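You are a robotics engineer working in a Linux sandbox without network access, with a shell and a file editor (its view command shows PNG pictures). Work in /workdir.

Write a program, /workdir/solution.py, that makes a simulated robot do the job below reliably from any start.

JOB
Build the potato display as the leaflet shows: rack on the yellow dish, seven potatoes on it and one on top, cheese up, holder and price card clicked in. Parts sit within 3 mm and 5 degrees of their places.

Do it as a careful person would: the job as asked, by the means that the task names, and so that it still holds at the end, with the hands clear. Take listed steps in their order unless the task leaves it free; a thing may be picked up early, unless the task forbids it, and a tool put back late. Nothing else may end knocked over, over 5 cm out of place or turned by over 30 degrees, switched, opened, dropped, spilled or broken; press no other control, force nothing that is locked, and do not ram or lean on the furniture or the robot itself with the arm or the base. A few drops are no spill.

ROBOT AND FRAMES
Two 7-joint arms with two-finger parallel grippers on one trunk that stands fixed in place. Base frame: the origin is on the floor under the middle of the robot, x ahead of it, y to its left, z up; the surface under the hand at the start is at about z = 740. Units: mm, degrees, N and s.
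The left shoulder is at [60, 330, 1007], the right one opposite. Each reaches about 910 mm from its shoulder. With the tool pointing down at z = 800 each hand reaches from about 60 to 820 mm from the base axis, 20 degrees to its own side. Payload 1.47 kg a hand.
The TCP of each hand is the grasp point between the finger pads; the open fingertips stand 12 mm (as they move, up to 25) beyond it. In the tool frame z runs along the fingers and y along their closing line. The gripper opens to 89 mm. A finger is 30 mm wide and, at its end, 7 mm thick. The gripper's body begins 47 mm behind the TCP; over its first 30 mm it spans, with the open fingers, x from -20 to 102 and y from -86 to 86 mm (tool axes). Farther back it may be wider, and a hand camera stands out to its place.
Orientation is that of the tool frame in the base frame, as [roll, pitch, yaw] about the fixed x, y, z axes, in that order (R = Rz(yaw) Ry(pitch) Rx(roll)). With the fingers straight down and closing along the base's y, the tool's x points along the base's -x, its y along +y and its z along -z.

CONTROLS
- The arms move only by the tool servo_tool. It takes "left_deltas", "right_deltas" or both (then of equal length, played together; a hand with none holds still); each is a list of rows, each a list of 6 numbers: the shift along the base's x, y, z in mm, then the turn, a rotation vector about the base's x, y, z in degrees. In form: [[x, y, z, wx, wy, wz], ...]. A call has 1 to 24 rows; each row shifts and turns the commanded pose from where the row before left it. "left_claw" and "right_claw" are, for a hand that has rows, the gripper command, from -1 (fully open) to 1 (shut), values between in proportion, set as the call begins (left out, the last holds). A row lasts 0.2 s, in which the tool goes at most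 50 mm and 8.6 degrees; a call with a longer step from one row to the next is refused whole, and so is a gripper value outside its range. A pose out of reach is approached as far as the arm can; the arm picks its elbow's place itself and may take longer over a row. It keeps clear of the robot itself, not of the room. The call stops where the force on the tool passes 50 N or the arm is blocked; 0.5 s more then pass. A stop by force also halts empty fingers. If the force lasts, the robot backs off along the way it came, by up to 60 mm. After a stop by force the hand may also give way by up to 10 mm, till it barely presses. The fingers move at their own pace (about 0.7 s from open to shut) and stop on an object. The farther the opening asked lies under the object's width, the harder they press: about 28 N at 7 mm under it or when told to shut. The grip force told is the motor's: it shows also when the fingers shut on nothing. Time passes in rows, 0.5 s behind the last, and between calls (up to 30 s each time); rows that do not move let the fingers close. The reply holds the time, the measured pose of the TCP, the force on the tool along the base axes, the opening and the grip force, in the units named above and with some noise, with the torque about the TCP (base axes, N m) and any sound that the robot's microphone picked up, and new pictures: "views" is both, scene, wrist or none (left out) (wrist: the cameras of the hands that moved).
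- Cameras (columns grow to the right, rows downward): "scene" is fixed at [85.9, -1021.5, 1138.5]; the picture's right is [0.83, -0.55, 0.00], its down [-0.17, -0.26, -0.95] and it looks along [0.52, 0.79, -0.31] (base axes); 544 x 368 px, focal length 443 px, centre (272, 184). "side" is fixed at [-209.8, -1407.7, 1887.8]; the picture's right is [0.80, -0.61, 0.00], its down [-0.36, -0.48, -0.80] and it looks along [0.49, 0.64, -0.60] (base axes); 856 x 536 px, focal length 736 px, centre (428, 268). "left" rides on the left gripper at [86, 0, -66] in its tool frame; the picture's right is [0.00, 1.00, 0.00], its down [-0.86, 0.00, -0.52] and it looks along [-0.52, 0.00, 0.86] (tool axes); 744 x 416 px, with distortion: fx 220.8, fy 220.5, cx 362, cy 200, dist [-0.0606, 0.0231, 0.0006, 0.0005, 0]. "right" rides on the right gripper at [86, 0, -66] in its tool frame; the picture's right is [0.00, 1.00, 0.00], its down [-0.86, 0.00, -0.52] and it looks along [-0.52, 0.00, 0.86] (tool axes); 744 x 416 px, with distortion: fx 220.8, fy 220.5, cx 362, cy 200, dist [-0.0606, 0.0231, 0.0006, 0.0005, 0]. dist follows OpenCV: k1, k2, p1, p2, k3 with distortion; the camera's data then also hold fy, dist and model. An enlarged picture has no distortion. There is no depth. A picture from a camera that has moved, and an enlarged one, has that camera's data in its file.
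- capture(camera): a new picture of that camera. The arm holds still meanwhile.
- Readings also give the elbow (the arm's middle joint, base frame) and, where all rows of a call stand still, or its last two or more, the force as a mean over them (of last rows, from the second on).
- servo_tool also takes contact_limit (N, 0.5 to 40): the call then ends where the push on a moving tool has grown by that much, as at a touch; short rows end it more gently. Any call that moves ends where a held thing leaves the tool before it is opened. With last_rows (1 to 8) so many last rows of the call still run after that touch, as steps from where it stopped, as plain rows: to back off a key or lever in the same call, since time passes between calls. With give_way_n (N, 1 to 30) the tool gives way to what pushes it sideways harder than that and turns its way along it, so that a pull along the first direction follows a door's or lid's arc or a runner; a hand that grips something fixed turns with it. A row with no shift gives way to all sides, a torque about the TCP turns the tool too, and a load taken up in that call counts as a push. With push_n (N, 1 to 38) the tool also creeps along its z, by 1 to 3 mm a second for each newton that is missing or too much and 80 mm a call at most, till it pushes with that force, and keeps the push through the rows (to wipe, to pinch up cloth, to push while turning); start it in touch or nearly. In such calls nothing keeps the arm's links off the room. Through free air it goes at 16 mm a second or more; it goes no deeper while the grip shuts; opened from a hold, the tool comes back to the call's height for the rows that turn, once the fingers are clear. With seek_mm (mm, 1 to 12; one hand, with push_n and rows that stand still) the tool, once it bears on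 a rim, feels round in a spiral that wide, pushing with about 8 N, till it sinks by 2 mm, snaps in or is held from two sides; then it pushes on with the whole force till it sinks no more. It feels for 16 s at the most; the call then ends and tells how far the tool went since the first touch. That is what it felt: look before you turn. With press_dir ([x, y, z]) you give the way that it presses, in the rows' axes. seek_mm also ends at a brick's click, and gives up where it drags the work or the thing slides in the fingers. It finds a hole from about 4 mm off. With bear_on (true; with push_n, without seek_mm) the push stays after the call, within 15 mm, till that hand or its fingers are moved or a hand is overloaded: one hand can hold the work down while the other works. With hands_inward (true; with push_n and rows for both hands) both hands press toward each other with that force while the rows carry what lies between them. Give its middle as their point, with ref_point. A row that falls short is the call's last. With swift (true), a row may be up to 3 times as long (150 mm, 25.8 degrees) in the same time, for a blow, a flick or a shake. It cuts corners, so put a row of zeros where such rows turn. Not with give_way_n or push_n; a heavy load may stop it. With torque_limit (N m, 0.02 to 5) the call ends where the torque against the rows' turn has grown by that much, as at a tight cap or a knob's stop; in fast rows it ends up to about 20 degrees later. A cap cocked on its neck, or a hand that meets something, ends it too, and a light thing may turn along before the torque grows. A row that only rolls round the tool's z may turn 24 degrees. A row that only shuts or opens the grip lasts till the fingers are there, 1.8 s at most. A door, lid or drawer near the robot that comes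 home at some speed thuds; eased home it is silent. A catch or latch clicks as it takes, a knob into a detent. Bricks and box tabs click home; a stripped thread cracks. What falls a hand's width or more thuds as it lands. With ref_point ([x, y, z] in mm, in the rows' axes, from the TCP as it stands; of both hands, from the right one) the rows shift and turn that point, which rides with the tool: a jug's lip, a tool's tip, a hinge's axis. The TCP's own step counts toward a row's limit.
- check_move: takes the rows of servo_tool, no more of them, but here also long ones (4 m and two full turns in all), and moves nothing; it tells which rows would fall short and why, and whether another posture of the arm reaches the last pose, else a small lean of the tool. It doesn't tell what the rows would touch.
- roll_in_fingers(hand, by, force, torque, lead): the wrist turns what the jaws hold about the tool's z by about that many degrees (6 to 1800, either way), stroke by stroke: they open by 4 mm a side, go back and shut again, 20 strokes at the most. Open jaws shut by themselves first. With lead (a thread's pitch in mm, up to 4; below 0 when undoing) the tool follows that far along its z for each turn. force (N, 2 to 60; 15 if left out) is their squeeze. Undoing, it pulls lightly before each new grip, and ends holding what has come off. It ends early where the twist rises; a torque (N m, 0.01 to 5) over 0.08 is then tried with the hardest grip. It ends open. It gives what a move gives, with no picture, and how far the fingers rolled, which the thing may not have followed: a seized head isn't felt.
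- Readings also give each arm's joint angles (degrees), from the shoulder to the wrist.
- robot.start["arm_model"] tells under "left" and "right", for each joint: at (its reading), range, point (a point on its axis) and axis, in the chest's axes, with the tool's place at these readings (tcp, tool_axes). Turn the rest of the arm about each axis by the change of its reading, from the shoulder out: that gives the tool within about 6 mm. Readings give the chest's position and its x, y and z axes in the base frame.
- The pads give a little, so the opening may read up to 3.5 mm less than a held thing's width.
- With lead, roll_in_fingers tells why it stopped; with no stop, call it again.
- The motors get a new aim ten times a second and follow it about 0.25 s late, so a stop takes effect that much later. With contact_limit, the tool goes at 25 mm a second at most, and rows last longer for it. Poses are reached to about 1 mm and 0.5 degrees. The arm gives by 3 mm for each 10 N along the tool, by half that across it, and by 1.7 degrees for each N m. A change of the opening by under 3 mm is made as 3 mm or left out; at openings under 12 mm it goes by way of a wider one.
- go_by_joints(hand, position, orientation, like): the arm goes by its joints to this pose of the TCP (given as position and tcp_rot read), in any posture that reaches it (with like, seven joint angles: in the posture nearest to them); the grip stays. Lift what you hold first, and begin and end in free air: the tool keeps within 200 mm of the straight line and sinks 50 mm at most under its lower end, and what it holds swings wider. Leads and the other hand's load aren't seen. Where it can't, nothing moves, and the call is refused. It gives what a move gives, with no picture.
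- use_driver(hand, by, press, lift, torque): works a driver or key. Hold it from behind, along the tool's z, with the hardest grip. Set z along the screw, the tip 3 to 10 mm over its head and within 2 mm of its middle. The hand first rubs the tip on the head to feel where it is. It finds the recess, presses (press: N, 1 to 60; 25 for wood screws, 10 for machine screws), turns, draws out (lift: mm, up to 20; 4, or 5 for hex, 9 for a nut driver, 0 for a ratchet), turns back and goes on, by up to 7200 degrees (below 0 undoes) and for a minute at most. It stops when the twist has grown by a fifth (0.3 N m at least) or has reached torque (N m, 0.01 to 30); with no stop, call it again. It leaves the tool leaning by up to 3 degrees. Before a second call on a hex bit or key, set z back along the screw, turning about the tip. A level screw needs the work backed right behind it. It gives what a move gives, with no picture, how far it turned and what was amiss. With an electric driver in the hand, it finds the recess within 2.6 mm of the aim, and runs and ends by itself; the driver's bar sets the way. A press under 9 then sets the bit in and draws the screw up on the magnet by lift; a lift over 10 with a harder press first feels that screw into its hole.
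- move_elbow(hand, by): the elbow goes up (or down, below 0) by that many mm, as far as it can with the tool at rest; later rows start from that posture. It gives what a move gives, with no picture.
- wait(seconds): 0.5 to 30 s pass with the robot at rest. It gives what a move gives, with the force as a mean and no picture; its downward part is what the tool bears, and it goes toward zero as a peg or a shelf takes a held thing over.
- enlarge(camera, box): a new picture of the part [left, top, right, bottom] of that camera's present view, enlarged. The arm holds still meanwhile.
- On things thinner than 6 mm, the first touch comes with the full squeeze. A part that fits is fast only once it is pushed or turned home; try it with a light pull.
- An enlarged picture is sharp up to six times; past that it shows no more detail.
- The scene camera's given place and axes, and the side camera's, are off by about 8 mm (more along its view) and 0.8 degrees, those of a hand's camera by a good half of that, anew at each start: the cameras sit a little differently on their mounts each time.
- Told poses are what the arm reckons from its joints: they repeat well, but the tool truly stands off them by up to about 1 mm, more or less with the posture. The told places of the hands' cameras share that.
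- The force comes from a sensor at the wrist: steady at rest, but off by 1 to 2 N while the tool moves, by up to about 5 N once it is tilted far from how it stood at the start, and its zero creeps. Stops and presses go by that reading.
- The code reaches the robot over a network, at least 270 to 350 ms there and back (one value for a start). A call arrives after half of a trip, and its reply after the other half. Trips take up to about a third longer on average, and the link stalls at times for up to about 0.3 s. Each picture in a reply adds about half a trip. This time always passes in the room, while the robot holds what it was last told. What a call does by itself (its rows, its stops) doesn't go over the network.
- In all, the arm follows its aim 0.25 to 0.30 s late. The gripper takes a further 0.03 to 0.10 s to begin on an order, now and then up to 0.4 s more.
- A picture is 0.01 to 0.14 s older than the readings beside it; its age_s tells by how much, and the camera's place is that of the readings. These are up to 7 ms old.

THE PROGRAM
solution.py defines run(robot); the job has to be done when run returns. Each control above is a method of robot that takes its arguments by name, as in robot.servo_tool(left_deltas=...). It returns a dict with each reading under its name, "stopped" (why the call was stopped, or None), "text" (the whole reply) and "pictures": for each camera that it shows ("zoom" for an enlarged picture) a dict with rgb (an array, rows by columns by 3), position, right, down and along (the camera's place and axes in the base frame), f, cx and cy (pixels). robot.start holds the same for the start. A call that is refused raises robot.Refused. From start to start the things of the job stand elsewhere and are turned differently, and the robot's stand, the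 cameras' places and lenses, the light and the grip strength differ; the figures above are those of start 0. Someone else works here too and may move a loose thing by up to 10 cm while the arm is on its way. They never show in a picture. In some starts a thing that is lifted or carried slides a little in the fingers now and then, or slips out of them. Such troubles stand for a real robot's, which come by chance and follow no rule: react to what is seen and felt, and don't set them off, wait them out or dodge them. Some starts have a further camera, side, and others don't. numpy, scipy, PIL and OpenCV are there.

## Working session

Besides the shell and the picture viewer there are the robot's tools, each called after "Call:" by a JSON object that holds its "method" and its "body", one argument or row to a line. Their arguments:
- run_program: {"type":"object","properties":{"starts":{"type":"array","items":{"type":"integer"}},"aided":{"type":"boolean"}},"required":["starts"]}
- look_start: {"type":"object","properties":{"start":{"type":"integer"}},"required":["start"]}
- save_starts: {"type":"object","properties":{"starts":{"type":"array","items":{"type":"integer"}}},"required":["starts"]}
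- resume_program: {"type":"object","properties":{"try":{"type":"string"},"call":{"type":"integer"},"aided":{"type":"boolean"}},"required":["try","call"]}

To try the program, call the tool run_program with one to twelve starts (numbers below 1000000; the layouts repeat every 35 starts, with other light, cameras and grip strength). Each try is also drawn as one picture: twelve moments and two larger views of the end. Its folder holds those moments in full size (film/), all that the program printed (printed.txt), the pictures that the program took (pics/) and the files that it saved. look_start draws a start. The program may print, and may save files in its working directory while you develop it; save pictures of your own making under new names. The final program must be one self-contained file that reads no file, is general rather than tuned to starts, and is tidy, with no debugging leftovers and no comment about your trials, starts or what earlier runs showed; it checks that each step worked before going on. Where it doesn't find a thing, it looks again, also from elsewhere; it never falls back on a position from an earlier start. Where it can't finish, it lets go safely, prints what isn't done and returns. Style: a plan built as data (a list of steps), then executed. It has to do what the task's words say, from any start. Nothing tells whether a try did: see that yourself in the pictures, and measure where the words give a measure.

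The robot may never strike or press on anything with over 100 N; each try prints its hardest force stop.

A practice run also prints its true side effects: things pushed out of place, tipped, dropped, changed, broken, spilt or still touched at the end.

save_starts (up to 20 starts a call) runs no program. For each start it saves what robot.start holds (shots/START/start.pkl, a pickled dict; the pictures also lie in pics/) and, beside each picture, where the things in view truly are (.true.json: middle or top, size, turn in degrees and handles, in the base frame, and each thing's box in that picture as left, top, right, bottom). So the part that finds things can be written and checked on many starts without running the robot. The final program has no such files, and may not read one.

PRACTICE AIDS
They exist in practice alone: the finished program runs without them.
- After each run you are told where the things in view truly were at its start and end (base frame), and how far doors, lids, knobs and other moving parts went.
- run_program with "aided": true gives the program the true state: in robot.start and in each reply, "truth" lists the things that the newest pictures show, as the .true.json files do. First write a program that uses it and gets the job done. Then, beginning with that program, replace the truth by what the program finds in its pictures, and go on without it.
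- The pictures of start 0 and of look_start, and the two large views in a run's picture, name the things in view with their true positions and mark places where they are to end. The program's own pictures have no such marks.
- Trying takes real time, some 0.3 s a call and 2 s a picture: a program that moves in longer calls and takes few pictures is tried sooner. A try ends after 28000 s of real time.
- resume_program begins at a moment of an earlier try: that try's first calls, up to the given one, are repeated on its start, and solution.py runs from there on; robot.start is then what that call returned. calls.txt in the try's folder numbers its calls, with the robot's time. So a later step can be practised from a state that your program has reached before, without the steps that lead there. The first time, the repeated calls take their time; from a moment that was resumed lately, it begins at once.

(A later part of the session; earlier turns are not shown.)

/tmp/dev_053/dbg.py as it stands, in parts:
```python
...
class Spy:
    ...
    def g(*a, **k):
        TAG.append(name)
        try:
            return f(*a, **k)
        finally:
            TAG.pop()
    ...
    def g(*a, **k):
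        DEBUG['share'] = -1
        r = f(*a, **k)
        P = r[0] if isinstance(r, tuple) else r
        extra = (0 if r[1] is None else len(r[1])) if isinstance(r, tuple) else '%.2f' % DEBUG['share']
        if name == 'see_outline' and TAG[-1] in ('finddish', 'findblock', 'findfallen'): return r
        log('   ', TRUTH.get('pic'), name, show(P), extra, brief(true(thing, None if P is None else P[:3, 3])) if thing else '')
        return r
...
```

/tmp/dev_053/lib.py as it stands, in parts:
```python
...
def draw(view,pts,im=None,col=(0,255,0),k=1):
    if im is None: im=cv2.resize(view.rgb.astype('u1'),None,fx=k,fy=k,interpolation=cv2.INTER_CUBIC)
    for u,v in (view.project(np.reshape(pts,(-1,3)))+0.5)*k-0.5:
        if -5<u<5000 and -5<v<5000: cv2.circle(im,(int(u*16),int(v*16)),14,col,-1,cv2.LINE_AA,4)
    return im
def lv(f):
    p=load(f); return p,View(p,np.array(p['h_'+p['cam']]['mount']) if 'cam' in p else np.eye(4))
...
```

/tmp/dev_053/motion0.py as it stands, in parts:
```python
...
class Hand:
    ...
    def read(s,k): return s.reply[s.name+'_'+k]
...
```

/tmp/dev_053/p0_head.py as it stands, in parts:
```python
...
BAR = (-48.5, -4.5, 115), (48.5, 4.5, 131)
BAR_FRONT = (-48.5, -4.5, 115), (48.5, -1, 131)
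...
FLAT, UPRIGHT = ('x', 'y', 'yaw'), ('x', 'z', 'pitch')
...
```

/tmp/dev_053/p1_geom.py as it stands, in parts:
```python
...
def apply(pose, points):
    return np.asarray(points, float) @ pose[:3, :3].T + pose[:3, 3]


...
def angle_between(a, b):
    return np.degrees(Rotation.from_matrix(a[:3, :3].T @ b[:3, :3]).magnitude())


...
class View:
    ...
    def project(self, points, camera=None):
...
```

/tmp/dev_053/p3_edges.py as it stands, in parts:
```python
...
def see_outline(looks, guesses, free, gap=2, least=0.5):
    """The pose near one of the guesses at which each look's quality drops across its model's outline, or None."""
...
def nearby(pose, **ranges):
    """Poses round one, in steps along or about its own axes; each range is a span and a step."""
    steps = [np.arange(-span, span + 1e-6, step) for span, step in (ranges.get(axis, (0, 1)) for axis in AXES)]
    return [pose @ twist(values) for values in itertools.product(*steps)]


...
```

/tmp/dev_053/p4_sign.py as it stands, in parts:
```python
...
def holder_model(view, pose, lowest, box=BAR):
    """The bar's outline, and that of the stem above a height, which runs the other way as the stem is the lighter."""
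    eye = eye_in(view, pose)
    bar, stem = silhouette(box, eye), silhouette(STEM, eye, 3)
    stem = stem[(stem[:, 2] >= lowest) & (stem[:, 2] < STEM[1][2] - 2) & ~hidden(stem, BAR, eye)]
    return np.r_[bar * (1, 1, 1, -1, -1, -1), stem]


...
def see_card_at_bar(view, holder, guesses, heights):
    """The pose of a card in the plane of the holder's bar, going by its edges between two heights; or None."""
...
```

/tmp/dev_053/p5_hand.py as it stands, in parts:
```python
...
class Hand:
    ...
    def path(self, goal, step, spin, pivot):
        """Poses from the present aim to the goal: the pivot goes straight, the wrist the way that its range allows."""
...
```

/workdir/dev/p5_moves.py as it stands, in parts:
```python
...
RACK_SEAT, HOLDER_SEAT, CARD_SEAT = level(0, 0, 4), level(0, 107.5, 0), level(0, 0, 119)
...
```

```bash
cd /workdir/dev; cat /tmp/b1.py; echo ------; cat /tmp/b2.py; echo -----; cat lib.py; echo ----; cat dbg.py; cat py
```

```text
from lib import *
ims=[]
for f in ('../runs/055_start55/132_cardsits_lz.json','../runs/055_start145/128_cardsits_lz.json'):
    p,v=lv(f); H=np.array(p['job']['holder'])
    bar=see_outline([(v,holder_model(v,H,95,BAR_FRONT),lightness)],nearby(H,x=(6,1.5),z=(6,1.5)),UPRIGHT,least=0.4)
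    v.rgb=np.clip(v.rgb*1.8,0,255)
    im=draw(v,apply(bar,holder_model(v,H,95,BAR_FRONT)[:,:3]),k=4)
    c=((v.project(apply(bar,[(0,0,120)]))[0])*4).astype(int)
    ims.append(im[c[1]-220:c[1]+220,c[0]-600:c[0]+600])
Image.fromarray(np.vstack(ims)).save('/tmp/g.png')
------
from lib import *
import re
def offs(v,P,a,b,q,sign):
    """signed position (mm along the picture-normal, in z of the pose) of the edge near segment a-b"""
    pts=line(a,b,20); d=np.arange(-4,4.01,0.1)
    ax=np.array([0,0,1.]) if abs(a[2]-b[2])<1e-6 else np.array([1.,0,0])
    prof=v.sample(q(v.rgb),apply(P,pts[:,None]+d[:,None]*ax))
    g=sign*gaussian_filter1d(np.nanmedian(prof,0),2,order=1)
    return d[g.argmax()],g.max()*10
R=[];R2=[]
red=lambda rgb:100*np.log(rgb[...,0]+20)
for log in sorted(glob.glob('../runs/0[45]*/log.txt')):
    L=open(log).read().split('\n')
    for i,l in enumerate(L):
        if 'OFF cardsits' in l:
            f=os.path.dirname(log)+'/'+L[i-1].split()[0]+'.json'
            if not os.path.exists(f[:-5]+'.png'): continue
            p,v=lv(f); H=np.array(p['job']['holder'])
            bar=see_outline([(v,holder_model(v,H,95,BAR_FRONT),lightness)],nearby(H,x=(6,1.5),z=(6,1.5)),UPRIGHT,least=0.3)
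            card=see_card_at_bar(v,bar,nearby(bar@CARD_SEAT,x=(4,2),z=(12,2)),(18,71))
            P=card@inv(CARD_SEAT); p,v=lv(f)
            e=eye_in(v,P)
            row=[*offs(v,P,(-40,-4.5,131),(40,-4.5,131),red,1),*offs(v,P,(-40,-4.5,115),(40,-4.5,115),red,-1),
                 *offs(v,P,(-48.5,-4.5,118),(-48.5,-4.5,129),red,-1),*offs(v,P,(48.5,-4.5,118),(48.5,-4.5,129),red,1),
                 *offs(v,P,(-6,-1.5,98),(-6,-1.5,110),red,1),*offs(v,P,(6,-1.5,98),(6,-1.5,110),red,-1),e[0],e[1],e[2]-123]
            R.append(row)
            k=[j for j in range(i) if 'lineupcard_lz see_outline' in L[j]]
            if k and 'cardsits' in L[k[-1]+3]+L[k[-1]+2]+L[k[-1]+4]:
                p,v2=lv(os.path.dirname(log)+'/'+L[k[-1]].split()[0]+'.json')
                R2.append([*offs(v2,P,(-40,4.5,131),(40,4.5,131),red,1),*offs(v2,P,(-40,-4.5,115),(40,-4.5,115),red,-1)])
R=np.array(R); print(len(R))
print('top front,  g,  bottom, g, left, g, right, g, steml,g, stemr,g, eye')
for q in (5,25,50,75,95): print(q,np.percentile(R,q,0))
for q in (5,25,50,75,95): print(q,np.percentile(R2,q,0))
-----
import glob as _g, os as _o
for _f in sorted(_g.glob(_o.path.dirname(_o.path.abspath(__file__))+'/p[0-9]*_*.py')): exec(compile(open(_f).read(),_f,'exec'))
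from util import load, sheet, truth
from PIL import Image
import time, json, glob, os
np.set_printoptions(suppress=True,linewidth=170,precision=2)
def tr(p,name,near=None):
    T=[t for t in (p.get('truth') or []) if t['name']==name]
    if near is not None: T.sort(key=lambda t:np.hypot(*(np.array(t['centre'][:2])-near[:2])))
    return T[0] if T else None
def tcp_of(p): return frame(Rotation.from_euler('xyz',p['rot'],degrees=True).as_matrix(),p['tcp'])
def draw(view,pts,im=None,col=(0,255,0),k=1):
    if im is None: im=cv2.resize(view.rgb.astype('u1'),None,fx=k,fy=k,interpolation=cv2.INTER_CUBIC)
    for u,v in (view.project(np.reshape(pts,(-1,3)))+0.5)*k-0.5:
        if -5<u<5000 and -5<v<5000: cv2.circle(im,(int(u*16),int(v*16)),14,col,-1,cv2.LINE_AA,4)
    return im
def lv(f):
    p=load(f); return p,View(p,np.array(p['h_'+p['cam']]['mount']) if 'cam' in p else np.eye(4))
def show(P): return 'None' if P is None else '(%.1f %.1f %.1f yaw %.1f tilt %.1f)' % (*P[:3, 3], yaw_of(P), tilt_of(P))
def brief(t): return None if t is None else (t['centre'], t['yaw'], t['tilt'])
def pics(run,n): return sorted(glob.glob(f'../runs/{run}/*{n}*.json'))
_M={}
def mount9(s):
    """rough mount for run 009 from potato pictures and the truth"""
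    if s not in _M:
        S=[]
        for f in pics(f'009_start{s}','pot?_[ad]'):
            p=load(f); v=View(p); T=tcp_of(p); t=tr(p,'cheese potato',T[:3,3])
            if t is None or np.hypot(*(np.array(t['centre'][:2])-T[:2,3]))>8: continue
            c=np.array(t['centre'])+[0,0,21]; P,pts,seen=see_potato(v,any_way_round(level(*c)),30)
            if P is not None: S.append((v,apply(level(*c,t['yaw'])@level(0.6,1.4,0),pts),seen))
        r=least_squares(lambda x:np.r_[np.concatenate([(v.project(X,v.told@twist(x))-u).ravel()/4 for v,X,u in S]),x[3:]*8],np.zeros(6))
        _M[s]=twist(r.x)
    return _M[s]
def l9(s,n):
    p=load(f'../runs/009_start{s}/{n}'); return p,View(p,mount9(s))
def grid(files,out,cols=2,w=744):
    ims=[Image.open(f).convert('RGB') for f in files]
    ims=[i.resize((w,int(i.height*w/i.width))) for i in ims]
    h=max(i.height for i in ims); rows=(len(ims)+cols-1)//cols
    S=Image.new('RGB',(cols*w,rows*h))
    for k,i in enumerate(ims): S.paste(i,((k%cols)*w,(k//cols)*h))
    S.save(out)
----


# ======== debugging hooks
import json as _json, functools as _ft, traceback as _tb, time as _time
from PIL import Image as _Image
np.set_printoptions(suppress=True, linewidth=200, precision=1)
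TAG = ['x']
DEBUG = {}
_fo = fit_outline
def fit_outline(*a):
    r = _fo(*a); DEBUG['share'] = r[1]; return r
_count = [0]
TRUTH = {}
_log = open('log.txt', 'w'); _trace = open('trace.txt', 'w')
def log(*a):
    print(*a, file=_log, flush=True)


class Spy:
    def __init__(self, robot):
        self.__dict__['r'] = robot
        self.__dict__['hands'] = {}
        self.__dict__['n'] = [0]

    def __getattr__(self, k):
        v = getattr(self.r, k)
        if not callable(v) or k == 'Refused':
            return v

        def call(**kw):
            out = v(**kw)
            self.n[0] += 1
            TRUTH['clock'], TRUTH['n'] = out.get('clock', TRUTH.get('clock')), self.n[0]
            if out.get('truth'):
                TRUTH['last'] = out['truth']
            for name, p in (out.get('pictures') or {}).items():
                cam = kw.get('camera', name)
                _count[0] += 1
                f = '%03d_%s_%s%s' % (_count[0], TAG[-1], cam[0], 'z' if name == 'zoom' else 'w')
                TRUTH['pic'] = f
                _Image.fromarray(p['rgb']).save(f + '.png', compress_level=1)
                d = {a: (b.tolist() if hasattr(b, 'tolist') else b) for a, b in p.items() if a != 'rgb'}
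                d['truth'] = out.get('truth')
                for n, h in self.hands.items():
                    d['h_' + n] = dict(tcp=h.read('position'), rot=h.read('tcp_rot'), width=h.read('width'), mount=h.mount.tolist(), load=None if h.load is None else h.load.tolist())
                d['cam'] = cam
                d['job'] = {a: getattr(JOB[0], a).tolist() for a in ('dish', 'rack', 'block', 'holder') if getattr(JOB[0], a, None) is not None}
                _json.dump(d, open(f + '.json', 'w'))
            if k == 'go_by_joints':
                log('    joints #%d %.0fs' % (self.n[0], out['clock']), kw['hand'], np.round(out[kw['hand'] + '_joint angles']).astype(int).tolist(), out[kw['hand'] + '_position'], out['stopped'])
            if k == 'servo_tool':
                n = 'left' if 'left_deltas' in kw else 'right'
                print(self.n[0], '%.0f' % out['clock'], TAG[-1], n[0], len(kw[n + '_deltas']), out[n + '_position'], out[n + '_tcp_rot'], 'F', out[n + '_contact_force'], 'w', out[n + '_width'], np.round(out[n + '_joint angles']).astype(int).tolist(), out['stopped'] and out['stopped'][:60], file=_trace, flush=True)
                notes = [l for l in out['text'].split('\n') if 'joints allow' not in l and not ('force on the tool changed' in l and TAG[-1] in ('setpotato', 'setrack', 'moveaside', 'drag', 'takelyingholder')) and not l.startswith(('left_', 'right_', 'chest', 'clock'))]
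                n = 'left' if 'left_deltas' in kw else 'right'
                q = np.round(out[n + '_joint angles']).astype(int).tolist()
                if abs(q[4]) > 140 or abs(q[6]) > 172:
                    if TRUTH.get('q') != q: notes.append('WRIST')
                    TRUTH['q'] = q
                notes = [n for n in notes if not n.startswith('stops so far')]
                if notes:
                    log('    ! #%d %s %.0fs %s' % (self.n[0], TAG[-1], out['clock'], n[0]), out[n + '_position'], out[n + '_contact_force'], out[n + '_width'], q, ' | '.join(notes)[:170])
            return out
        return call


def true(name, near=None):
    T = [t for t in TRUTH.get('last', []) if t['name'] == name]
    if near is not None:
        T.sort(key=lambda t: norm(np.array(t['centre']) - near[:3] + (0, 0, 20)))
    return T[0] if T else None


def brief(t):
    return '' if t is None else 'T(%d %d %d yaw %d tilt %d)' % (*t['centre'], t['yaw'], t['tilt'])


def show(P):
    return 'None' if P is None else '(%.1f %.1f %.1f yaw %.1f tilt %.1f)' % (*P[:3, 3], yaw_of(P), tilt_of(P))


def six(M):
    return np.round(np.r_[M[:3, 3], Rotation.from_matrix(M[:3, :3]).as_rotvec(degrees=True)], 1).tolist()


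def _tagged(name, f):
    @_ft.wraps(f)
    def g(*a, **k):
        TAG.append(name)
        try:
            return f(*a, **k)
        finally:
            TAG.pop()
    return g


for _n in ('find_dish', 'find_loose_rack', 'find_block', 'fetch_potato', 'fallen_potato', 'move_aside', 'take_potato', 'take_holder', 'line_up_holder', 'line_up_card', 'recover', 'click_in', 'find_fallen', 'drag', 'pinch_card', 'take_card', 'take_lying_holder', 'pick_up_holder'):
    setattr(Job, _n, _tagged(_n.replace('_', ''), getattr(Job, _n)))


def _told(name, thing):
    f = globals()[name]
    def g(*a, **k):
        DEBUG['share'] = -1
        r = f(*a, **k)
        P = r[0] if isinstance(r, tuple) else r
        extra = (0 if r[1] is None else len(r[1])) if isinstance(r, tuple) else '%.2f' % DEBUG['share']
        if name == 'see_outline' and TAG[-1] in ('finddish', 'findblock', 'findfallen'): return r
        log('   ', TRUTH.get('pic'), name, show(P), extra, brief(true(thing, None if P is None else P[:3, 3])) if thing else '')
        return r
    globals()[name] = g


for _n, _t in (('see_potato', 'cheese potato'), ('see_dish', 'square yellow dish'), ('see_rack', 'potato rack'), ('see_block', 'slotted block'), ('see_outline', None), ('see_lying_card', 'cheese potato price card'), ('see_lying_holder', 'card holder'), ('see_table_edge', None)):
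    _told(_n, _t)

_fd = see_face_down
def see_face_down(*a):
    r = _fd(*a); log('    FACEDOWN', TRUTH.get('pic'), show(r[0]) if r else None, '%.2f' % DEBUG['share'], brief(true('cheese potato', a[1][:3, 3]))); return r
_tp = Job.take_potato
def _take(self, potato, grip):
    log('    GRIP', show(potato), grip.hand.name, grip[1:])
    return _tp(self, potato, grip)
Job.take_potato = _take

_sm = solve_mount
def solve_mount(*a):
    r = _sm(*a); log('    mount', six(r[0]), show(r[1]), '%.2f' % r[2]); return r

_sh = Hand.seen_holding
def _seen(self, pose, name):
    before = self.load
    _sh(self, pose, name)
    log('    in hand', name, six(inv(before) @ self.load))
Hand.seen_holding = _seen

_ce = Job.close_enough
def _close(self, pose, place, *a):
    r = _ce(self, pose, place, *a)
    if pose is not None: log('    OFF', TAG[-1], six(inv(place) @ pose), r)
    return r
Job.close_enough = _close

def _tinit(self, complaint):
    Exception.__init__(self, complaint); log('  TROUBLE #%d' % TRUTH.get('n', 0), TAG, complaint)
Trouble.__init__ = _tinit

JOB = [None]
DROPS = []      # (name, condition(hand, pose), extra twist): practice drops, in order
_take2, _follow = Hand.take, Hand.follow
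def _take3(self, thing, least, most, name):
    _take2(self, thing, least, most, name); self.what = name
Hand.take = _take3
def _follow2(self, poses, **o):
    if DROPS and self.load is not None and getattr(self, 'what', None) == DROPS[0][0]:
        for k, p in enumerate(poses):
            if DROPS[0][1](self, p @ self.load):
                d = DROPS.pop(0); w = self.load_width
                _follow(self, poses[:k + 1], **o)
                if len(d) > 2: _follow(self, self.path(self.aim @ self.load @ twist(d[2]) @ inv(self.load), 20, 8, (0, 0, 0)))
                log('  DROP', d[0], show(self.aim @ self.load))
                self.send([[0] * 6] * 2, width=min(OPEN, w + 25)); self.send([[0, 0, 10, 0, 0, 0]] * 3); self.send([[0] * 6], width=max(0, w - 14))
                self.aim = self.pose
                return False
    return _follow(self, poses, **o)
Hand.follow = _follow2
def lifted(h): return lambda hand, p: p[2, 3] - hand.source[2, 3] >= h
def carried(d): return lambda hand, p: apart(p, hand.source) >= d
_init = Job.__init__
def _new(self, robot):
    _init(self, robot); JOB[0] = self; robot.hands.update(left=self.left, right=self.right)
Job.__init__ = _new


def _step(s):
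    def act(*a):
        log('ACT', s.name, '#%d %.0fs' % (TRUTH.get('n', 0), TRUTH.get('clock', 0)), 'R', np.round(JOB[0].right.read('joint angles')).astype(int).tolist(), np.round(JOB[0].right.read('elbow')).astype(int).tolist())
        return s.action(*a)
    def check(*a):
        r = s.check(*a)
        if r: log('DONE', s.name, '#%d %.0fs' % (TRUTH.get('n', 0), TRUTH.get('clock', 0)))
        return r
    return s._replace(check=_tagged(s.check.__name__.replace('_', ''), check), action=_tagged(s.action.__name__.replace('_', ''), act))
PLAN = [_step(s) for s in PLAN]

import pickle as _pk, base64 as _b64, copy as _cp
RESUME = None; EXTRA = {}; KEEP = 99; SHIFT = 0
_co = carry_out
def carry_out(job, step, troubles):
    k = ALL.index(step)
    st = {a: b for a, b in job.__dict__.items() if a not in ('left', 'right') and not isinstance(b, View)}
    for n in ('left', 'right'):
        h = getattr(job, n)
        st[n] = {a: b for a, b in h.__dict__.items() if a not in ('robot', 'reply', 'lens')}
        st[n]['lens'] = {a: b for a, b in h.lens.__dict__.items() if a != 'rgb'}
        st[n]['reply'] = {a: b for a, b in h.reply.items() if a not in ('pictures', 'truth')}
    _pk.dump((k, st), open('state_%02d_call%d.pkl' % (k, TRUTH.get('n', 0)), 'wb'))
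    return _co(job, step, troubles)
ALL = list(PLAN)

def _restored(self, robot):
    k, st = _pk.loads(_b64.b64decode(RESUME))
    for n in ('left', 'right'):
        h = Hand.__new__(Hand); h.heard_snap = False; h.__dict__.update(st[n]); h.robot = robot
        h.lens = View.__new__(View); h.lens.__dict__.update(st[n]['lens']); h.lens.rgb = np.zeros((416, 744, 3))
        st[n] = h
    self.__dict__.update(st); self.__dict__.update(EXTRA); JOB[0] = self; robot.hands.update(left=self.left, right=self.right)

_run = run
def run(robot):
    t = _time.time()
    if RESUME:
        Job.__init__ = _restored
        del PLAN[:_pk.loads(_b64.b64decode(RESUME))[0] + SHIFT]
        del PLAN[KEEP:]
    try:
        _run(Spy(robot))
    except Exception:
        log(_tb.format_exc()); print('CRASH', _tb.format_exc()[-300:])
    log('real %.0f s' % (_time.time() - t))
def once(n, f): return lambda hand, p: len(JOB[0].filled) >= n and f(hand, p)
def tumbles(robot_seed, count, first=0):
    g = np.random.default_rng(robot_seed)
    return [('potato', once(n, lifted(g.uniform(45, 110))), [0, 0, 0, *g.uniform(-22, 22, 2), 0]) for n in sorted(g.integers(first, 8, count))]

_dc = Job.drag_card
def _drag(self, card, stop, spin):
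    log('    DRAG to', np.round(stop[:2]), 'spin %.0f' % spin); return _dc(self, card, stop, spin)
Job.drag_card = _drag
#!/bin/sh
cd /workdir/dev; PYTHONPATH=/workdir/dev:$PYTHONPATH exec python3 "$@"
```

```bash
cd /workdir/dev; cat p1_geom.py; ls ../runs | tr '\n' ' '; ls ../runs/*/pics/*cardsits_lz*.png | wc -l; ls ../runs/*/pics/*lineupcard_lz*.png | wc -l; df -h /workdir
```

```text
# ---------------------------------------------------------------- geometry

def turn(axis, degrees):
    return cv2.Rodrigues(np.radians(degrees) * np.eye(3)['xyz'.index(axis)])[0]


def frame(axes=np.eye(3), origin=(0, 0, 0)):
    pose = np.eye(4)
    pose[:3, :3], pose[:3, 3] = axes, origin
    return pose


def level(x, y, z, yaw=0):
    """An upright pose."""
    return frame(turn('z', yaw), (x, y, z))


def twist(values):
    """The pose given by three shifts and a rotation vector."""
    return frame(Rotation.from_rotvec(values[3:], degrees=True).as_matrix(), values[:3])


def shifted(pose, x=0, y=0, z=0):
    """The pose moved along the base's axes."""
    return level(x, y, z) @ pose


def apply(pose, points):
    return np.asarray(points, float) @ pose[:3, :3].T + pose[:3, 3]


def placed(pose, balls):
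    """Balls (rows of x, y, z and radius) that are given in a pose's axes, in the base frame."""
    balls = np.array(balls, float)
    return np.c_[apply(pose, balls[:, :3]), balls[:, 3]]


def wrap(angle, period=360):
    return (angle + period / 2) % period - period / 2


def yaw_of(pose):
    return np.degrees(np.arctan2(pose[1, 0] - pose[0, 1], pose[0, 0] + pose[1, 1]))


def tilt_of(pose):
    return np.degrees(np.arccos(np.clip(pose[2, 2], -1, 1)))


def upright(pose, z=None):
    return level(pose[0, 3], pose[1, 3], pose[2, 3] if z is None else z, yaw_of(pose))


def apart(a, b):
    """Level distance between two poses."""
    return norm(a[:2, 3] - b[:2, 3])


def angle_between(a, b):
    return np.degrees(Rotation.from_matrix(a[:3, :3].T @ b[:3, :3]).magnitude())


def line(start, end, count):
    return np.linspace(start, end, count)


class View:
    """A picture and the place of its camera."""

    def __init__(self, picture, mount=np.eye(4)):
        self.rgb = np.asarray(picture['rgb'])[..., :3].astype(np.float32)
        axes = np.array([picture['right'], picture['down'], picture['along']], float).T
        self.told = frame(Rotation.from_matrix(axes).as_matrix(), picture['position'])
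        self.pose = self.told @ mount
        self.focal = np.array([picture['f'], picture.get('fy') or picture['f']], float)
        self.centre = np.array([picture['cx'], picture['cy']], float) - 0.5
        self.lens = np.zeros(5) if picture.get('dist') is None else np.array(picture['dist'], float)

    def project(self, points, camera=None):
        local = apply(inv(self.pose if camera is None else camera), points)
        depth = np.maximum(local[..., 2], 1e-3)
        x, y = np.clip(local[..., 0] / depth, -9, 9), np.clip(local[..., 1] / depth, -9, 9)
        k1, k2, p1, p2, k3 = self.lens
        r2 = x * x + y * y
        gain = 1 + r2 * (k1 + r2 * (k2 + r2 * k3))
        bent = [x * gain + 2 * p1 * x * y + p2 * (r2 + 2 * x * x), y * gain + p1 * (r2 + 2 * y * y) + 2 * p2 * x * y]
        return np.stack(bent, -1) * self.focal + self.centre

    def rays(self, pixels):
        plain = ((np.asarray(pixels, float) - self.centre) / self.focal).reshape(-1, 1, 2)
        plain = cv2.undistortPointsIter(plain, np.eye(3), self.lens, None, None, (3, 30, 1e-8))
        return np.c_[plain.reshape(-1, 2), np.ones(len(plain))] @ self.pose[:3, :3].T

    def on_plane(self, rays, plane):
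        """Where rays from the camera meet the x-y plane of a pose, in that pose's axes."""
        eye, rays = apply(inv(plane), self.pose[:3, 3]), rays @ plane[:3, :3]
        return eye[:2] - rays[:, :2] * eye[2] / rays[:, 2:]

    def scale(self, point):
        """Pixels to the millimetre at a point."""
        return self.focal[0] / max(apply(inv(self.pose), point)[2], 20)

    def sample(self, image, points):
        """The image's values at a 2-D array of points; NaN outside the picture."""
        pixels = np.clip(self.project(points), -9, 9999).astype(np.float32)
        return cv2.remap(image.astype(np.float32), pixels, None, cv2.INTER_LINEAR, borderValue=(np.nan,) * 4)

    def plan(self, image, plane, half, step):
        """The image redrawn on a plane: rows along its x, columns along its y."""
        x, y = (np.arange(-h, h + step / 2, step) for h in half)
        grid = np.stack([*np.meshgrid(x, y, indexing='ij'), np.zeros((len(x), len(y)))], -1)
        return self.sample(image, apply(plane, grid))
002_start10 003_start0 004_start0 005_start0 006_start0 007_start0 008_start0 009_start1 009_start10 009_start11 009_start12 009_start2 009_start3 009_start4 009_start5 009_start6 009_start7 009_start8 009_start9 010_start15 010_start2 010_start7 011_start0 012_start0 013_start0 013_start2 014_start0 015_start12 015_start2 015_start5 015_start6 016_start2 017_start1 017_start10 017_start12 017_start14 017_start4 017_start5 017_start6 017_start7 018_start37 018_start38 018_start40 018_start42 018_start44 018_start50 018_start52 018_start53 019_start53 020_start53 021_start53 022_start53 023_start70 023_start72 023_start73 023_start78 023_start81 023_start83 023_start86 023_start89 024_start72 025_start107 025_start110 025_start113 025_start116 025_start121 025_start123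 026_start140 026_start142 026_start144 026_start146 026_start148 026_start150 026_start152 026_start154 027_start53 028_start53 029_start53 030_start53 031_start53 032_start53 033_start70 034_start53 035_start70 036_start70 037_start70 038_start53 039_start53 040_start53 041_start53 042_start70 043_start175 043_start176 043_start177 043_start178 043_start179 043_start180 043_start181 043_start182 043_start183 043_start184 044_start185 044_start186 044_start187 044_start188 044_start189 044_start190 044_start191 044_start192 044_start193 044_start194 045_start186 046_start192 046_start210 046_start211 046_start212 046_start213 046_start214 046_start215 046_start216 046_start217 046_start218 047_start192 048_start192 049_start219 049_start220 049_start221 049_start222 049_start223 049_start224 049_start225 049_start226 049_start227 049_start228 050_start20 050_start21 050_start22 050_start23 050_start24 050_start25 050_start26 050_start27 050_start28 050_start29 051_start24 052_start24 053_start55 053_start56 053_start57 053_start58 053_start59 053_start61 053_start62 053_start63 053_start64 053_start94 054_start59 055_start125 055_start126 055_start127 055_start128 055_start141 055_start143 055_start145 055_start147 055_start149 055_start151 055_start153 055_start55 0
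0
Filesystem      Size  Used Avail Use% Mounted on
/dev/vda        252G   17G   65G  20% /ls: cannot access '../runs/*/pics/*cardsits_lz*.png': No such file or directory
ls: cannot access '../runs/*/pics/*lineupcard_lz*.png': No such file or directory
```

```bash
cd /workdir/dev; cat > /tmp/b3.py <<'EOF'
from lib import *
_fo=fit_outline; D={}
def fit_outline(*a):
    r=_fo(*a); D['s']=r[1]; return r
import lib; lib.fit_outline=fit_outline
red=lambda rgb:100*np.log(rgb[...,0]+20)
mean=lambda rgb:100*np.log(rgb.mean(-1)+20)
mx=lambda rgb:100*np.log(rgb.max(-1)+20)
def model(view,pose,box,ends=True):
    m=holder_model(view,pose,95,box)
    return m
F=[]
for log in sorted(glob.glob('../runs/0[45]*/log.txt')):
    L=open(log).read().split('\n')
    for i,l in enumerate(L):
        if 'cardsits_lz see_outline' in l:
            f=os.path.dirname(log)+'/'+l.split()[0]+'.json'
            if os.path.exists(f[:-5]+'.png') and f not in F: F.append(f)
print(len(F))
NEW=(-48.5,-4.5,115),(48.5,-4.2,131)
for name,q,box in (('old',lightness,BAR_FRONT),('blue new',lightness,NEW),('red new',red,NEW),('mean new',mean,NEW)):
    S=[];O=[]
    for f in F:
        p,v=lv(f); H=np.array(p['job']['holder'])
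        bar=see_outline([(v,model(v,H,box),q)],nearby(H,x=(6,1.5),z=(6,1.5)),UPRIGHT,least=0.0)
        S.append(D['s'])
        if bar is None: O.append([np.nan]*3); continue
        seat=bar@CARD_SEAT
        card=see_card_at_bar(v,bar,nearby(seat,x=(4,2),z=(12,2)),(18,71))
        if card is None: O.append([np.nan]*3); continue
        M=inv(seat)@card
        O.append([M[0,3],M[2,3],angle_between(seat,card)])
    O=np.array(O);S=np.array(S)
    print(name,'share',np.percentile(S,[0,5,25,50,100]),'nan',np.isnan(O[:,0]).sum())
    for k,n in enumerate('xza'): print('   ',n,np.nanpercentile(O[:,k],[0,5,25,50,75,95,100]))
    print('   low',[(F[k][8:],round(S[k],2)) for k in np.argsort(S)[:4]])
EOF
./py /tmp/b3.py
```

```text
53
old share [0.44 0.49 0.56 0.6  0.71] nan 0
    x [-1.85 -0.82 -0.32 -0.16  0.12  0.83  1.41]
    z [-0.99 -0.32  0.32  0.55  0.93  1.71  2.25]
    a [0.01 0.01 0.04 0.14 0.44 1.34 1.66]
   low [('053_start61/133_cardsits_lz.json', np.float64(0.44)), ('044_start187/148_cardsits_lz.json', np.float64(0.46)), ('053_start94/132_cardsits_lz.json', np.float64(0.49)), ('043_start181/137_cardsits_lz.json', np.float64(0.49))]
blue new share [0.74 0.82 0.9  0.94 1.  ] nan 0
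    x [-0.6  -0.34 -0.17 -0.09  0.02  0.4   1.49]
    z [-0.9  -0.55 -0.05  0.11  0.36  0.67  0.72]
    a [0.   0.   0.04 0.07 0.13 0.58 0.98]
   low [('055_start55/132_cardsits_lz.json', np.float64(0.74)), ('053_start94/132_cardsits_lz.json', np.float64(0.74)), ('044_start187/148_cardsits_lz.json', np.float64(0.8)), ('051_start24/133_cardsits_lz.json', np.float64(0.83))]
red new share [0.77 0.85 0.93 0.96 0.99] nan 0
    x [-0.59 -0.35 -0.17 -0.08  0.03  0.41  4.08]
    z [-0.92 -0.56 -0.06  0.09  0.35  0.65  0.71]
    a [0.   0.01 0.03 0.07 0.11 0.6  1.02]
   low [('053_start61/133_cardsits_lz.json', np.float64(0.77)), ('053_start94/132_cardsits_lz.json', np.float64(0.83)), ('051_start24/133_cardsits_lz.json', np.float64(0.84)), ('044_start187/148_cardsits_lz.json', np.float64(0.86))]
mean new share [0.77 0.82 0.91 0.94 1.  ] nan 0
    x [-0.58 -0.35 -0.19 -0.09  0.03  0.4   4.12]
    z [-0.91 -0.56 -0.05  0.1   0.36  0.66  0.71]
    a [0.   0.01 0.03 0.07 0.13 0.59 1.  ]
   low [('053_start94/132_cardsits_lz.json', np.float64(0.77)), ('053_start61/133_cardsits_lz.json', np.float64(0.77)), ('051_start24/133_cardsits_lz.json', np.float64(0.81)), ('055_start55/132_cardsits_lz.json', np.float64(0.83))]
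```

```bash
cd /workdir/dev; cat > /tmp/b4.py <<'EOF'
from lib import *
_fo=fit_outline; D={}
def fit_outline(*a):
    r=_fo(*a); D['s']=r[1]; return r
import lib; lib.fit_outline=fit_outline
red=lambda rgb:100*np.log(rgb[...,0]+20)
mean=lambda rgb:100*np.log(rgb.mean(-1)+20)
F=sorted(glob.glob('../runs/0[45]*/*lineupcard_lz.json'))
F=[f for f in F if os.path.exists(f[:-5]+'.png')]
print(len(F))
NEW=(-48.5,-4.5,115),(48.5,-4.2,131)
ref=None
for name,q,box in (('old',lightness,BAR),('red',red,BAR),('mean',mean,BAR),('front',lightness,NEW)):
    S=[];O=[]
    for f in F:
        p,v=lv(f); H=np.array(p['job']['holder'])
        bar=see_outline([(v,holder_model(v,H,95,box),q)],nearby(H,x=(6,1.5),z=(6,1.5)),UPRIGHT,least=0.0)
        S.append(D['s'])
        O.append([np.nan]*3 if bar is None else [*(inv(H)@bar)[[0,2],3],angle_between(H,bar)])
    O=np.array(O);S=np.array(S)
    if ref is None: ref=O
    print(name,'share',np.percentile(S,[0,5,25,50,100]),'nan',np.isnan(O[:,0]).sum())
    for k,n in enumerate('xza'): print('   ',n,np.nanpercentile(O[:,k],[0,5,25,50,75,95,100]),np.nanpercentile(O[:,k]-ref[:,k],[0,5,50,95,100]))
    print('   low',[(F[k][8:],round(float(S[k]),2)) for k in np.argsort(S)[:8]])
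EOF
./py /tmp/b4.py
```

```text
157
old share [0.36 0.58 0.86 0.92 1.  ] nan 0
    x [-9.85 -2.77 -0.56  0.97  1.82  3.09  4.54] [0. 0. 0. 0. 0.]
    z [-4.1  -2.25 -0.45  0.78  3.21  4.65  8.79] [0. 0. 0. 0. 0.]
    a [0.01 0.06 0.17 0.36 0.66 1.99 2.71] [0. 0. 0. 0. 0.]
   low [('046_start217/146_lineupcard_lz.json', 0.36), ('046_start217/147_lineupcard_lz.json', 0.39), ('046_start217/148_lineupcard_lz.json', 0.39), ('046_start217/149_lineupcard_lz.json', 0.4), ('046_start217/150_lineupcard_lz.json', 0.4), ('046_start217/141_lineupcard_lz.json', 0.49), ('046_start217/142_lineupcard_lz.json', 0.54), ('046_start217/144_lineupcard_lz.json', 0.56)]
red share [0.36 0.57 0.89 0.93 1.  ] nan 0
    x [-9.57 -2.86 -0.45  1.    1.74  3.06  4.48] [-0.71 -0.19 -0.05  0.04  0.28]
    z [-4.16 -2.27 -0.47  0.76  3.19  4.63  8.83] [-0.07 -0.04 -0.02  0.04  0.1 ]
    a [0.01 0.06 0.16 0.32 0.59 2.02 2.72] [-0.38 -0.1  -0.01  0.04  0.09]
   low [('046_start217/146_lineupcard_lz.json', 0.36), ('046_start217/147_lineupcard_lz.json', 0.39), ('046_start217/148_lineupcard_lz.json', 0.39), ('046_start217/149_lineupcard_lz.json', 0.39), ('046_start217/150_lineupcard_lz.json', 0.39), ('046_start217/141_lineupcard_lz.json', 0.44), ('046_start217/142_lineupcard_lz.json', 0.53), ('046_start217/144_lineupcard_lz.json', 0.57)]
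mean share [0.38 0.58 0.88 0.93 1.  ] nan 0
    x [-9.18 -2.81 -0.41  1.    1.77  3.12  4.5 ] [-0.65 -0.06 -0.02  0.05  0.66]
    z [-4.13 -2.26 -0.47  0.78  3.18  4.63  8.81] [-0.06 -0.02 -0.01  0.01  0.1 ]
    a [0.01 0.05 0.17 0.34 0.64 2.   2.72] [-0.35 -0.03 -0.    0.02  0.06]
   low [('046_start217/146_lineupcard_lz.json', 0.38), ('046_start217/147_lineupcard_lz.json', 0.39), ('046_start217/148_lineupcard_lz.json', 0.39), ('046_start217/149_lineupcard_lz.json', 0.39), ('046_start217/150_lineupcard_lz.json', 0.39), ('046_start217/141_lineupcard_lz.json', 0.46), ('046_start217/142_lineupcard_lz.json', 0.54), ('046_start217/144_lineupcard_lz.json', 0.56)]
front share [0.36 0.4  0.51 0.64 0.96] nan 0
    x [-10.4   -4.    -0.04   1.12   2.59   4.97   7.26] [-3.28 -1.1   0.3   2.08  6.15]
    z [-4.07 -2.14  0.92  4.27  4.98  6.25  8.13] [-12.48  -0.01   0.36   5.2    5.73]
    a [0.   0.03 0.21 0.44 0.83 1.31 2.14] [-2.24 -0.7   0.07  0.43  0.64]
   low [('044_start186/176_lineupcard_lz.json', 0.36), ('044_start186/177_lineupcard_lz.json', 0.37), ('044_start186/182_lineupcard_lz.json', 0.4), ('044_start186/179_lineupcard_lz.json', 0.4), ('044_start186/184_lineupcard_lz.json', 0.4), ('046_start217/148_lineupcard_lz.json', 0.4), ('046_start217/147_lineupcard_lz.json', 0.4), ('046_start217/149_lineupcard_lz.json', 0.4)]
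```

```bash
cd /workdir/dev; grep -n -A60 'ACT price card' ../runs/046_start217/log.txt | cut -c1-220 | head -90; cat > /tmp/b5.py <<'EOF'
from lib import *
ims=[]
for f in ('../runs/046_start217/141_lineupcard_lz.json','../runs/046_start217/146_lineupcard_lz.json','../runs/044_start186/176_lineupcard_lz.json'):
    p,v=lv(f); H=np.array(p['job']['holder'])
    bar=see_outline([(v,holder_model(v,H,95,BAR),lightness)],nearby(H,x=(6,1.5),z=(6,1.5)),UPRIGHT,least=0.0)
    v.rgb=np.clip(v.rgb*1.5,0,255)
    im=draw(v,apply(bar,holder_model(v,H,95,BAR)[:,:3]),k=2)
    ims.append(cv2.resize(im,(600,int(600*im.shape[0]/im.shape[1])),interpolation=cv2.INTER_AREA)[:560])
h=min(i.shape[0] for i in ims)
Image.fromarray(np.hstack([i[:h] for i in ims])).save('/tmp/g.png')
EOF
./py /tmp/b5.py
```

```text
226:ACT price card clicked in #749 1104s R [24, 16, -7, 94, -5, 50, 20] [183, -281, 1274]
227-    137_findblock_rz see_block (812.0 -354.3 768.0 yaw -116.3 tilt 0.0) 0.96 T(813 -354 754 yaw -116 tilt 0)
228-    137_findblock_rz see_outline (786.7 -405.6 746.0 yaw -116.2 tilt 0.0) 1.00 
229-    138_takecard_rw see_outline (812.1 -353.1 768.0 yaw -116.3 tilt 0.0) 0.64 
230-    139_lineupcard_lz see_outline (733.5 -145.9 818.0 yaw -88.0 tilt 0.5) 0.96 
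231-    139_lineupcard_lz see_outline (733.2 -145.5 965.7 yaw -87.8 tilt 0.2) 1.00 
232-    in hand card [0.4, -0.0, -1.9, 0.0, 0.3, -0.0]
233-    140_lineupcard_lz see_outline (733.5 -146.0 818.0 yaw -88.0 tilt 0.5) 0.93 
234-    140_lineupcard_lz see_outline (733.1 -144.8 964.3 yaw -87.7 tilt 0.6) 1.00 
235-    in hand card [0.0, 0.0, -0.2, 0.0, 0.1, 0.0]
236-    ! #789 clickin 1165s r [733.3, -145.6, 1007.9] [-0.9, 1.2, 6.3] 2.0 [-6, 49, 11, 54, 46, 82, -100] heard: snap
237-    141_lineupcard_lz see_outline (733.3 -141.4 810.2 yaw -88.0 tilt 1.3) 0.49 
238-    141_lineupcard_lz see_outline (734.1 -144.6 969.5 yaw -87.7 tilt 0.6) 1.00 
239-    in hand card [-0.7, -0.0, 18.7, -0.0, -1.8, 0.0]
240-    142_lineupcard_lz see_outline (733.4 -142.1 822.6 yaw -88.0 tilt 1.0) 0.54 
241-    142_lineupcard_lz see_outline (733.5 -145.5 974.7 yaw -88.0 tilt 1.2) 0.74 
242-    in hand card [0.8, -0.0, 5.9, 0.0, 0.2, -0.0]
243-    143_lineupcard_lz see_outline (733.4 -142.3 820.9 yaw -88.0 tilt 0.8) 0.58 
244-    143_lineupcard_lz see_outline (733.2 -144.7 964.9 yaw -87.9 tilt 1.2) 0.63 
245-    in hand card [0.0, 0.0, -1.6, 0.0, 0.4, -0.0]
246-    ! #817 clickin 1195s r [732.8, -146.7, 1010.3] [0.1, 1.5, -4.3] 2.0 [-7, 49, 12, 54, 47, 83, -100] stopped in row 7 (right hand): the force on the tool changed by as much as was asked; the commanded pose now lies
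247-    ! #818 clickin 1213s r [732.1, -147.1, 1007.6] [0.9, 1.0, 1.1] 2.0 [-8, 50, 14, 52, 46, 83, -100] the right tool went since the first touch: [-0.6, -0.3, -2.6]
248-    144_lineupcard_lz see_outline (733.6 -147.8 818.1 yaw -88.0 tilt 1.1) 0.56 
249-    144_lineupcard_lz see_outline (732.5 -145.6 962.9 yaw -86.5 tilt 0.6) 0.63 
250-    in hand card [-0.2, -0.1, 3.6, 0.0, 1.6, -0.0]
251-    145_lineupcard_lz see_outline (733.6 -149.0 819.6 yaw -88.0 tilt 1.5) 0.58 
252-    145_lineupcard_lz see_outline (733.7 -145.1 966.8 yaw -88.2 tilt 1.8) 0.87 
253-    in hand card [-0.5, 0.0, 1.3, 0.0, 0.2, 0.0]
254-    ! #838 clickin 1234s r [733.9, -145.1, 1007.8] [-0.9, 1.4, -1.6] 2.0 [-7, 49, 13, 53, 44, 82, -99] stopped in row 8 (right hand): the force on the tool changed by as much as was asked; the commanded pose now lies
255-    ! #839 clickin 1252s r [735.1, -144.9, 1007.6] [-0.6, 0.3, 1.9] 2.0 [-7, 50, 14, 52, 43, 82, -98] the right tool went since the first touch: [1.3, 0.2, -0.1]
256-  TROUBLE #846 ['x', 'setcard', 'clickin'] the right hand has met something
257-    ! #863 recover 1281s r [787.9, -404.5, 828.5] [0.2, -1.7, -1.5] 8.8 [-24, 63, 9, 57, 51, 66, -109] stopped in row 6 (right hand): the force on the tool changed by as much as was asked; the commanded pose now lies
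258:ACT price card clicked in #865 1285s R [-27, 51, 10, 54, 48, 76, -98] [296, -440, 1151]
259-    146_lineupcard_lz see_outline None 0.36 
260-  TROUBLE #871 ['x', 'setcard', 'clickin', 'lineupcard'] the holder is not where it was
261-    ! #878 recover 1303s r [794.9, -416.7, 927.0] [-1.5, 1.9, 3.5] 2.0 [-26, 57, 11, 53, 49, 71, -103] heard: pop | stopped in row 7 (right hand): the force on the tool passed its limit at 66 N (the readings are from
262-  TROUBLE #878 ['x', 'recover'] the right hand was stopped
263:ACT price card clicked in #883 1309s R [-29, 54, 11, 48, 47, 77, -98] [301, -449, 1135]
264-    147_lineupcard_lz see_outline None 0.39 
265-  TROUBLE #889 ['x', 'setcard', 'clickin', 'lineupcard'] the holder is not where it was
266-    ! #898 recover 1331s r [787.1, -405.4, 808.7] [-0.8, 0.7, -0.1] 2.0 [-26, 64, 13, 58, 48, 62, -110] stopped in row 12 (right hand): the force on the tool changed by as much as was asked; the commanded pose now li
267:ACT price card clicked in #900 1336s R [-29, 51, 14, 55, 45, 75, -97] [292, -445, 1154]
268-    148_lineupcard_lz see_outline None 0.39 
269-  TROUBLE #906 ['x', 'setcard', 'clickin', 'lineupcard'] the holder is not where it was
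270-    ! #914 recover 1359s r [788.1, -406.6, 808.9] [0.4, 0.4, -0.8] 2.0 [-27, 66, 15, 57, 46, 63, -109] stopped in row 12 (right hand): the force on the tool changed by as much as was asked; the commanded pose now lie
271:ACT price card clicked in #916 1363s R [-30, 52, 16, 52, 43, 76, -96] [295, -449, 1146]
272-    149_lineupcard_lz see_outline (733.5 -145.3 809.7 yaw -88.0 tilt 1.3) 0.40 
273-    149_lineupcard_lz see_outline None 0.21 
274-  TROUBLE #922 ['x', 'setcard', 'clickin', 'lineupcard'] the card is not seen in the fingers
275-    ! #930 recover 1387s r [786.9, -404.1, 810.6] [-0.8, 1.2, -0.4] 2.0 [-28, 65, 17, 58, 45, 62, -109] stopped in row 11 (right hand): the force on the tool changed by as much as was asked; the commanded pose now li
276:ACT price card clicked in #932 1392s R [-31, 52, 17, 54, 42, 75, -96] [292, -450, 1150]
277-    150_lineupcard_lz see_outline (733.5 -145.3 809.7 yaw -88.0 tilt 1.3) 0.40 
278-    150_lineupcard_lz see_outline None 0.21 
279-  TROUBLE #938 ['x', 'setcard', 'clickin', 'lineupcard'] the card is not seen in the fingers
280-    ! #946 recover 1414s r [787.1, -406.0, 809.7] [0.2, 0.7, -0.4] 2.0 [-29, 65, 18, 58, 44, 61, -108] stopped in row 12 (right hand): the force on the tool changed by as much as was asked; the commanded pose now lie
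281-    ! #956 recover 1430s r [788.0, -405.8, 810.1] [-1.2, 1.2, -0.7] 2.0 [-30, 66, 20, 57, 42, 61, -108] stopped in row 11 (right hand): the force on the tool changed by as much as was asked; the commanded pose now li
282-    ! #957 recover 1431s r [787.7, -405.7, 810.0] [-0.8, 0.5, -0.2] 2.0 [-30, 66, 20, 58, 42, 61, -108] stopped in row 2 (right hand): the force on the tool changed by as much as was asked; the commanded pose now lie
283-    151_findblock_rz see_block None 0.21 T(845 -367 754 yaw -106 tilt 0)
284-    153_findblock_rz see_block None 0.23 
285-    154_findblock_rz see_block None 0.22 
286-    156_findblock_rz see_block None 0.21 
287-    157_findblock_rz see_block None 0.40 T(845 -367 754 yaw -106 tilt 0)
288-    159_findblock_rz see_block None 0.21 
289-    160_findblock_rz see_block None 0.24 
290-    162_findblock_rz see_block None 0.27 
291-    163_findblock_rz see_block (871.0 -275.7 768.0 yaw -106.1 tilt 0.0) 0.47 T(845 -367 754 yaw -106 tilt 0)
292-ACT block back in its place #1002 1507s R [31, 22, -24, 92, 6, 39, 7] [204, -269, 1260]
293-    164_findblock_rz see_block None 0.40 T(843 -450 754 yaw -104 tilt 0)
294-    166_findblock_rz see_block None 0.20 
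295-    167_findblock_rz see_block None 0.16 T(843 -450 754 yaw -104 tilt 0)
296-    169_findblock_rz see_block None 0.39 T(843 -450 754 yaw -104 tilt 0)
297-    170_findblock_rz see_block None 0.18 
298-    172_findblock_rz see_block None 0.21 T(843 -450 754 yaw -104 tilt 0)
299-    173_findblock_rz see_block None 0.12 
300-    175_findblock_rz see_block None 0.38 T(843 -450 754 yaw -104 tilt 0)
301-    176_findblock_rz see_block None 0.19 
302-  TROUBLE #1050 ['x', 'blockback', 'findblock'] the block is not to be seen
303-    177_findblock_rz see_block None 0.38 T(843 -450 754 yaw -104 tilt 0)
304-    179_findblock_rz see_block None 0.20 
305-    180_findblock_rz see_block None 0.17 T(843 -450 754 yaw -104 tilt 0)
306-    182_findblock_rz see_block None 0.18 
307-    183_findblock_rz see_block None 0.31 T(843 -450 754 yaw -104 tilt 0)
308-    185_findblock_rz see_block None 0.18 T(843 -450 754 yaw -104 tilt 0)
309-    186_findblock_rz see_block None 0.16 
310-    188_findblock_rz see_block None 0.40 T(843 -450 754 yaw -104 tilt 0)
311-    189_findblock_rz see_block None 0.15 
312-  TROUBLE #1097 ['x', 'blockback', 'findblock'] the block is not to be seen
313-    190_findblock_rz see_block (868.1 -350.9 768.0 yaw -104.5 tilt 0.0) 0.43 T(843 -450 754 yaw -104 tilt 0)
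314-DONE block back in its place #1108 1669s
315-DONE dish back in its place #1108 1669s
```

View /tmp/g.png

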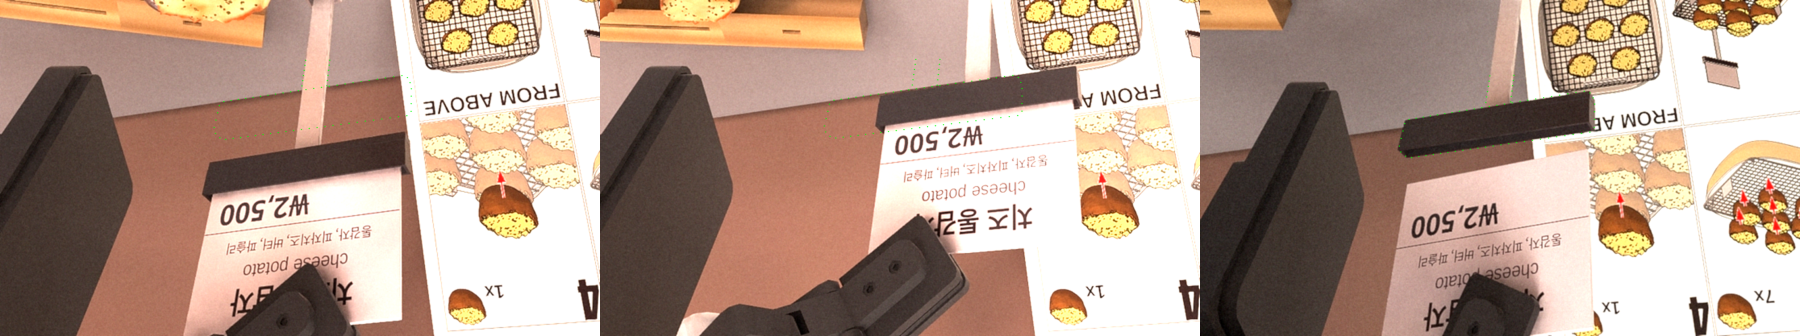

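```bash
cd /workdir/dev; cat > /tmp/b4.py <<'EOF'
from lib import *
_fo=fit_outline; D={}
def fit_outline(*a):
    r=_fo(*a); D['s']=r[1]; return r
import lib; lib.fit_outline=fit_outline
F=sorted(glob.glob('../runs/0[1-5]*/*lineupcard_lz.json'))
F=[f for f in F if os.path.exists(f[:-5]+'.png') and 'start217' not in f]
S=[];G=[]
for f in F:
    p,v=lv(f)
    if 'job' not in p or 'holder' not in p['job']: continue
    H=np.array(p['job']['holder'])
    bar=see_outline([(v,holder_model(v,H,95,BAR),lightness)],nearby(H,x=(6,1.5),z=(6,1.5)),UPRIGHT,least=0.0)
    S.append(D['s']);G.append(f)
print(len(S),[(G[k][8:],round(float(S[k]),2)) for k in np.argsort(S)[:20]])
EOF
./py /tmp/b4.py
```

```text
196 [('055_start55/129_lineupcard_lz.json', 0.6), ('055_start55/131_lineupcard_lz.json', 0.61), ('053_start59/152_lineupcard_lz.json', 0.61), ('055_start55/130_lineupcard_lz.json', 0.61), ('023_start89/121_lineupcard_lz.json', 0.62), ('023_start89/124_lineupcard_lz.json', 0.62), ('053_start94/131_lineupcard_lz.json', 0.62), ('053_start94/130_lineupcard_lz.json', 0.62), ('053_start94/129_lineupcard_lz.json', 0.64), ('055_start128/143_lineupcard_lz.json', 0.64), ('023_start89/122_lineupcard_lz.json', 0.64), ('023_start89/123_lineupcard_lz.json', 0.67), ('055_start127/129_lineupcard_lz.json', 0.78), ('055_start127/128_lineupcard_lz.json', 0.78), ('055_start145/126_lineupcard_lz.json', 0.78), ('043_start180/123_lineupcard_lz.json', 0.79), ('051_start24/132_lineupcard_lz.json', 0.79), ('053_start62/123_lineupcard_lz.json', 0.79), ('051_start24/131_lineupcard_lz.json', 0.79), ('053_start57/131_lineupcard_lz.json', 0.81)]
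```

```bash
cd /workdir/dev; cat > /tmp/b5.py <<'EOF'
from lib import *
ims=[]
for f in ('../runs/055_start55/129_lineupcard_lz.json','../runs/053_start59/152_lineupcard_lz.json','../runs/053_start94/130_lineupcard_lz.json','../runs/055_start128/143_lineupcard_lz.json'):
    p,v=lv(f); H=np.array(p['job']['holder'])
    bar=see_outline([(v,holder_model(v,H,95,BAR),lightness)],nearby(H,x=(6,1.5),z=(6,1.5)),UPRIGHT,least=0.0)
    v.rgb=np.clip(v.rgb*1.8,0,255)
    im=draw(v,apply(bar,holder_model(v,H,95,BAR)[:,:3]),k=3)
    c=((v.project(apply(bar,[(0,0,120)]))[0])*3).astype(int)
    ims.append(im[c[1]-190:c[1]+190,c[0]-450:c[0]+450])
Image.fromarray(np.vstack([np.hstack(ims[:2]),np.hstack(ims[2:])])).save('/tmp/g.png')
EOF
./py /tmp/b5.py
```

```text
(no output)
```

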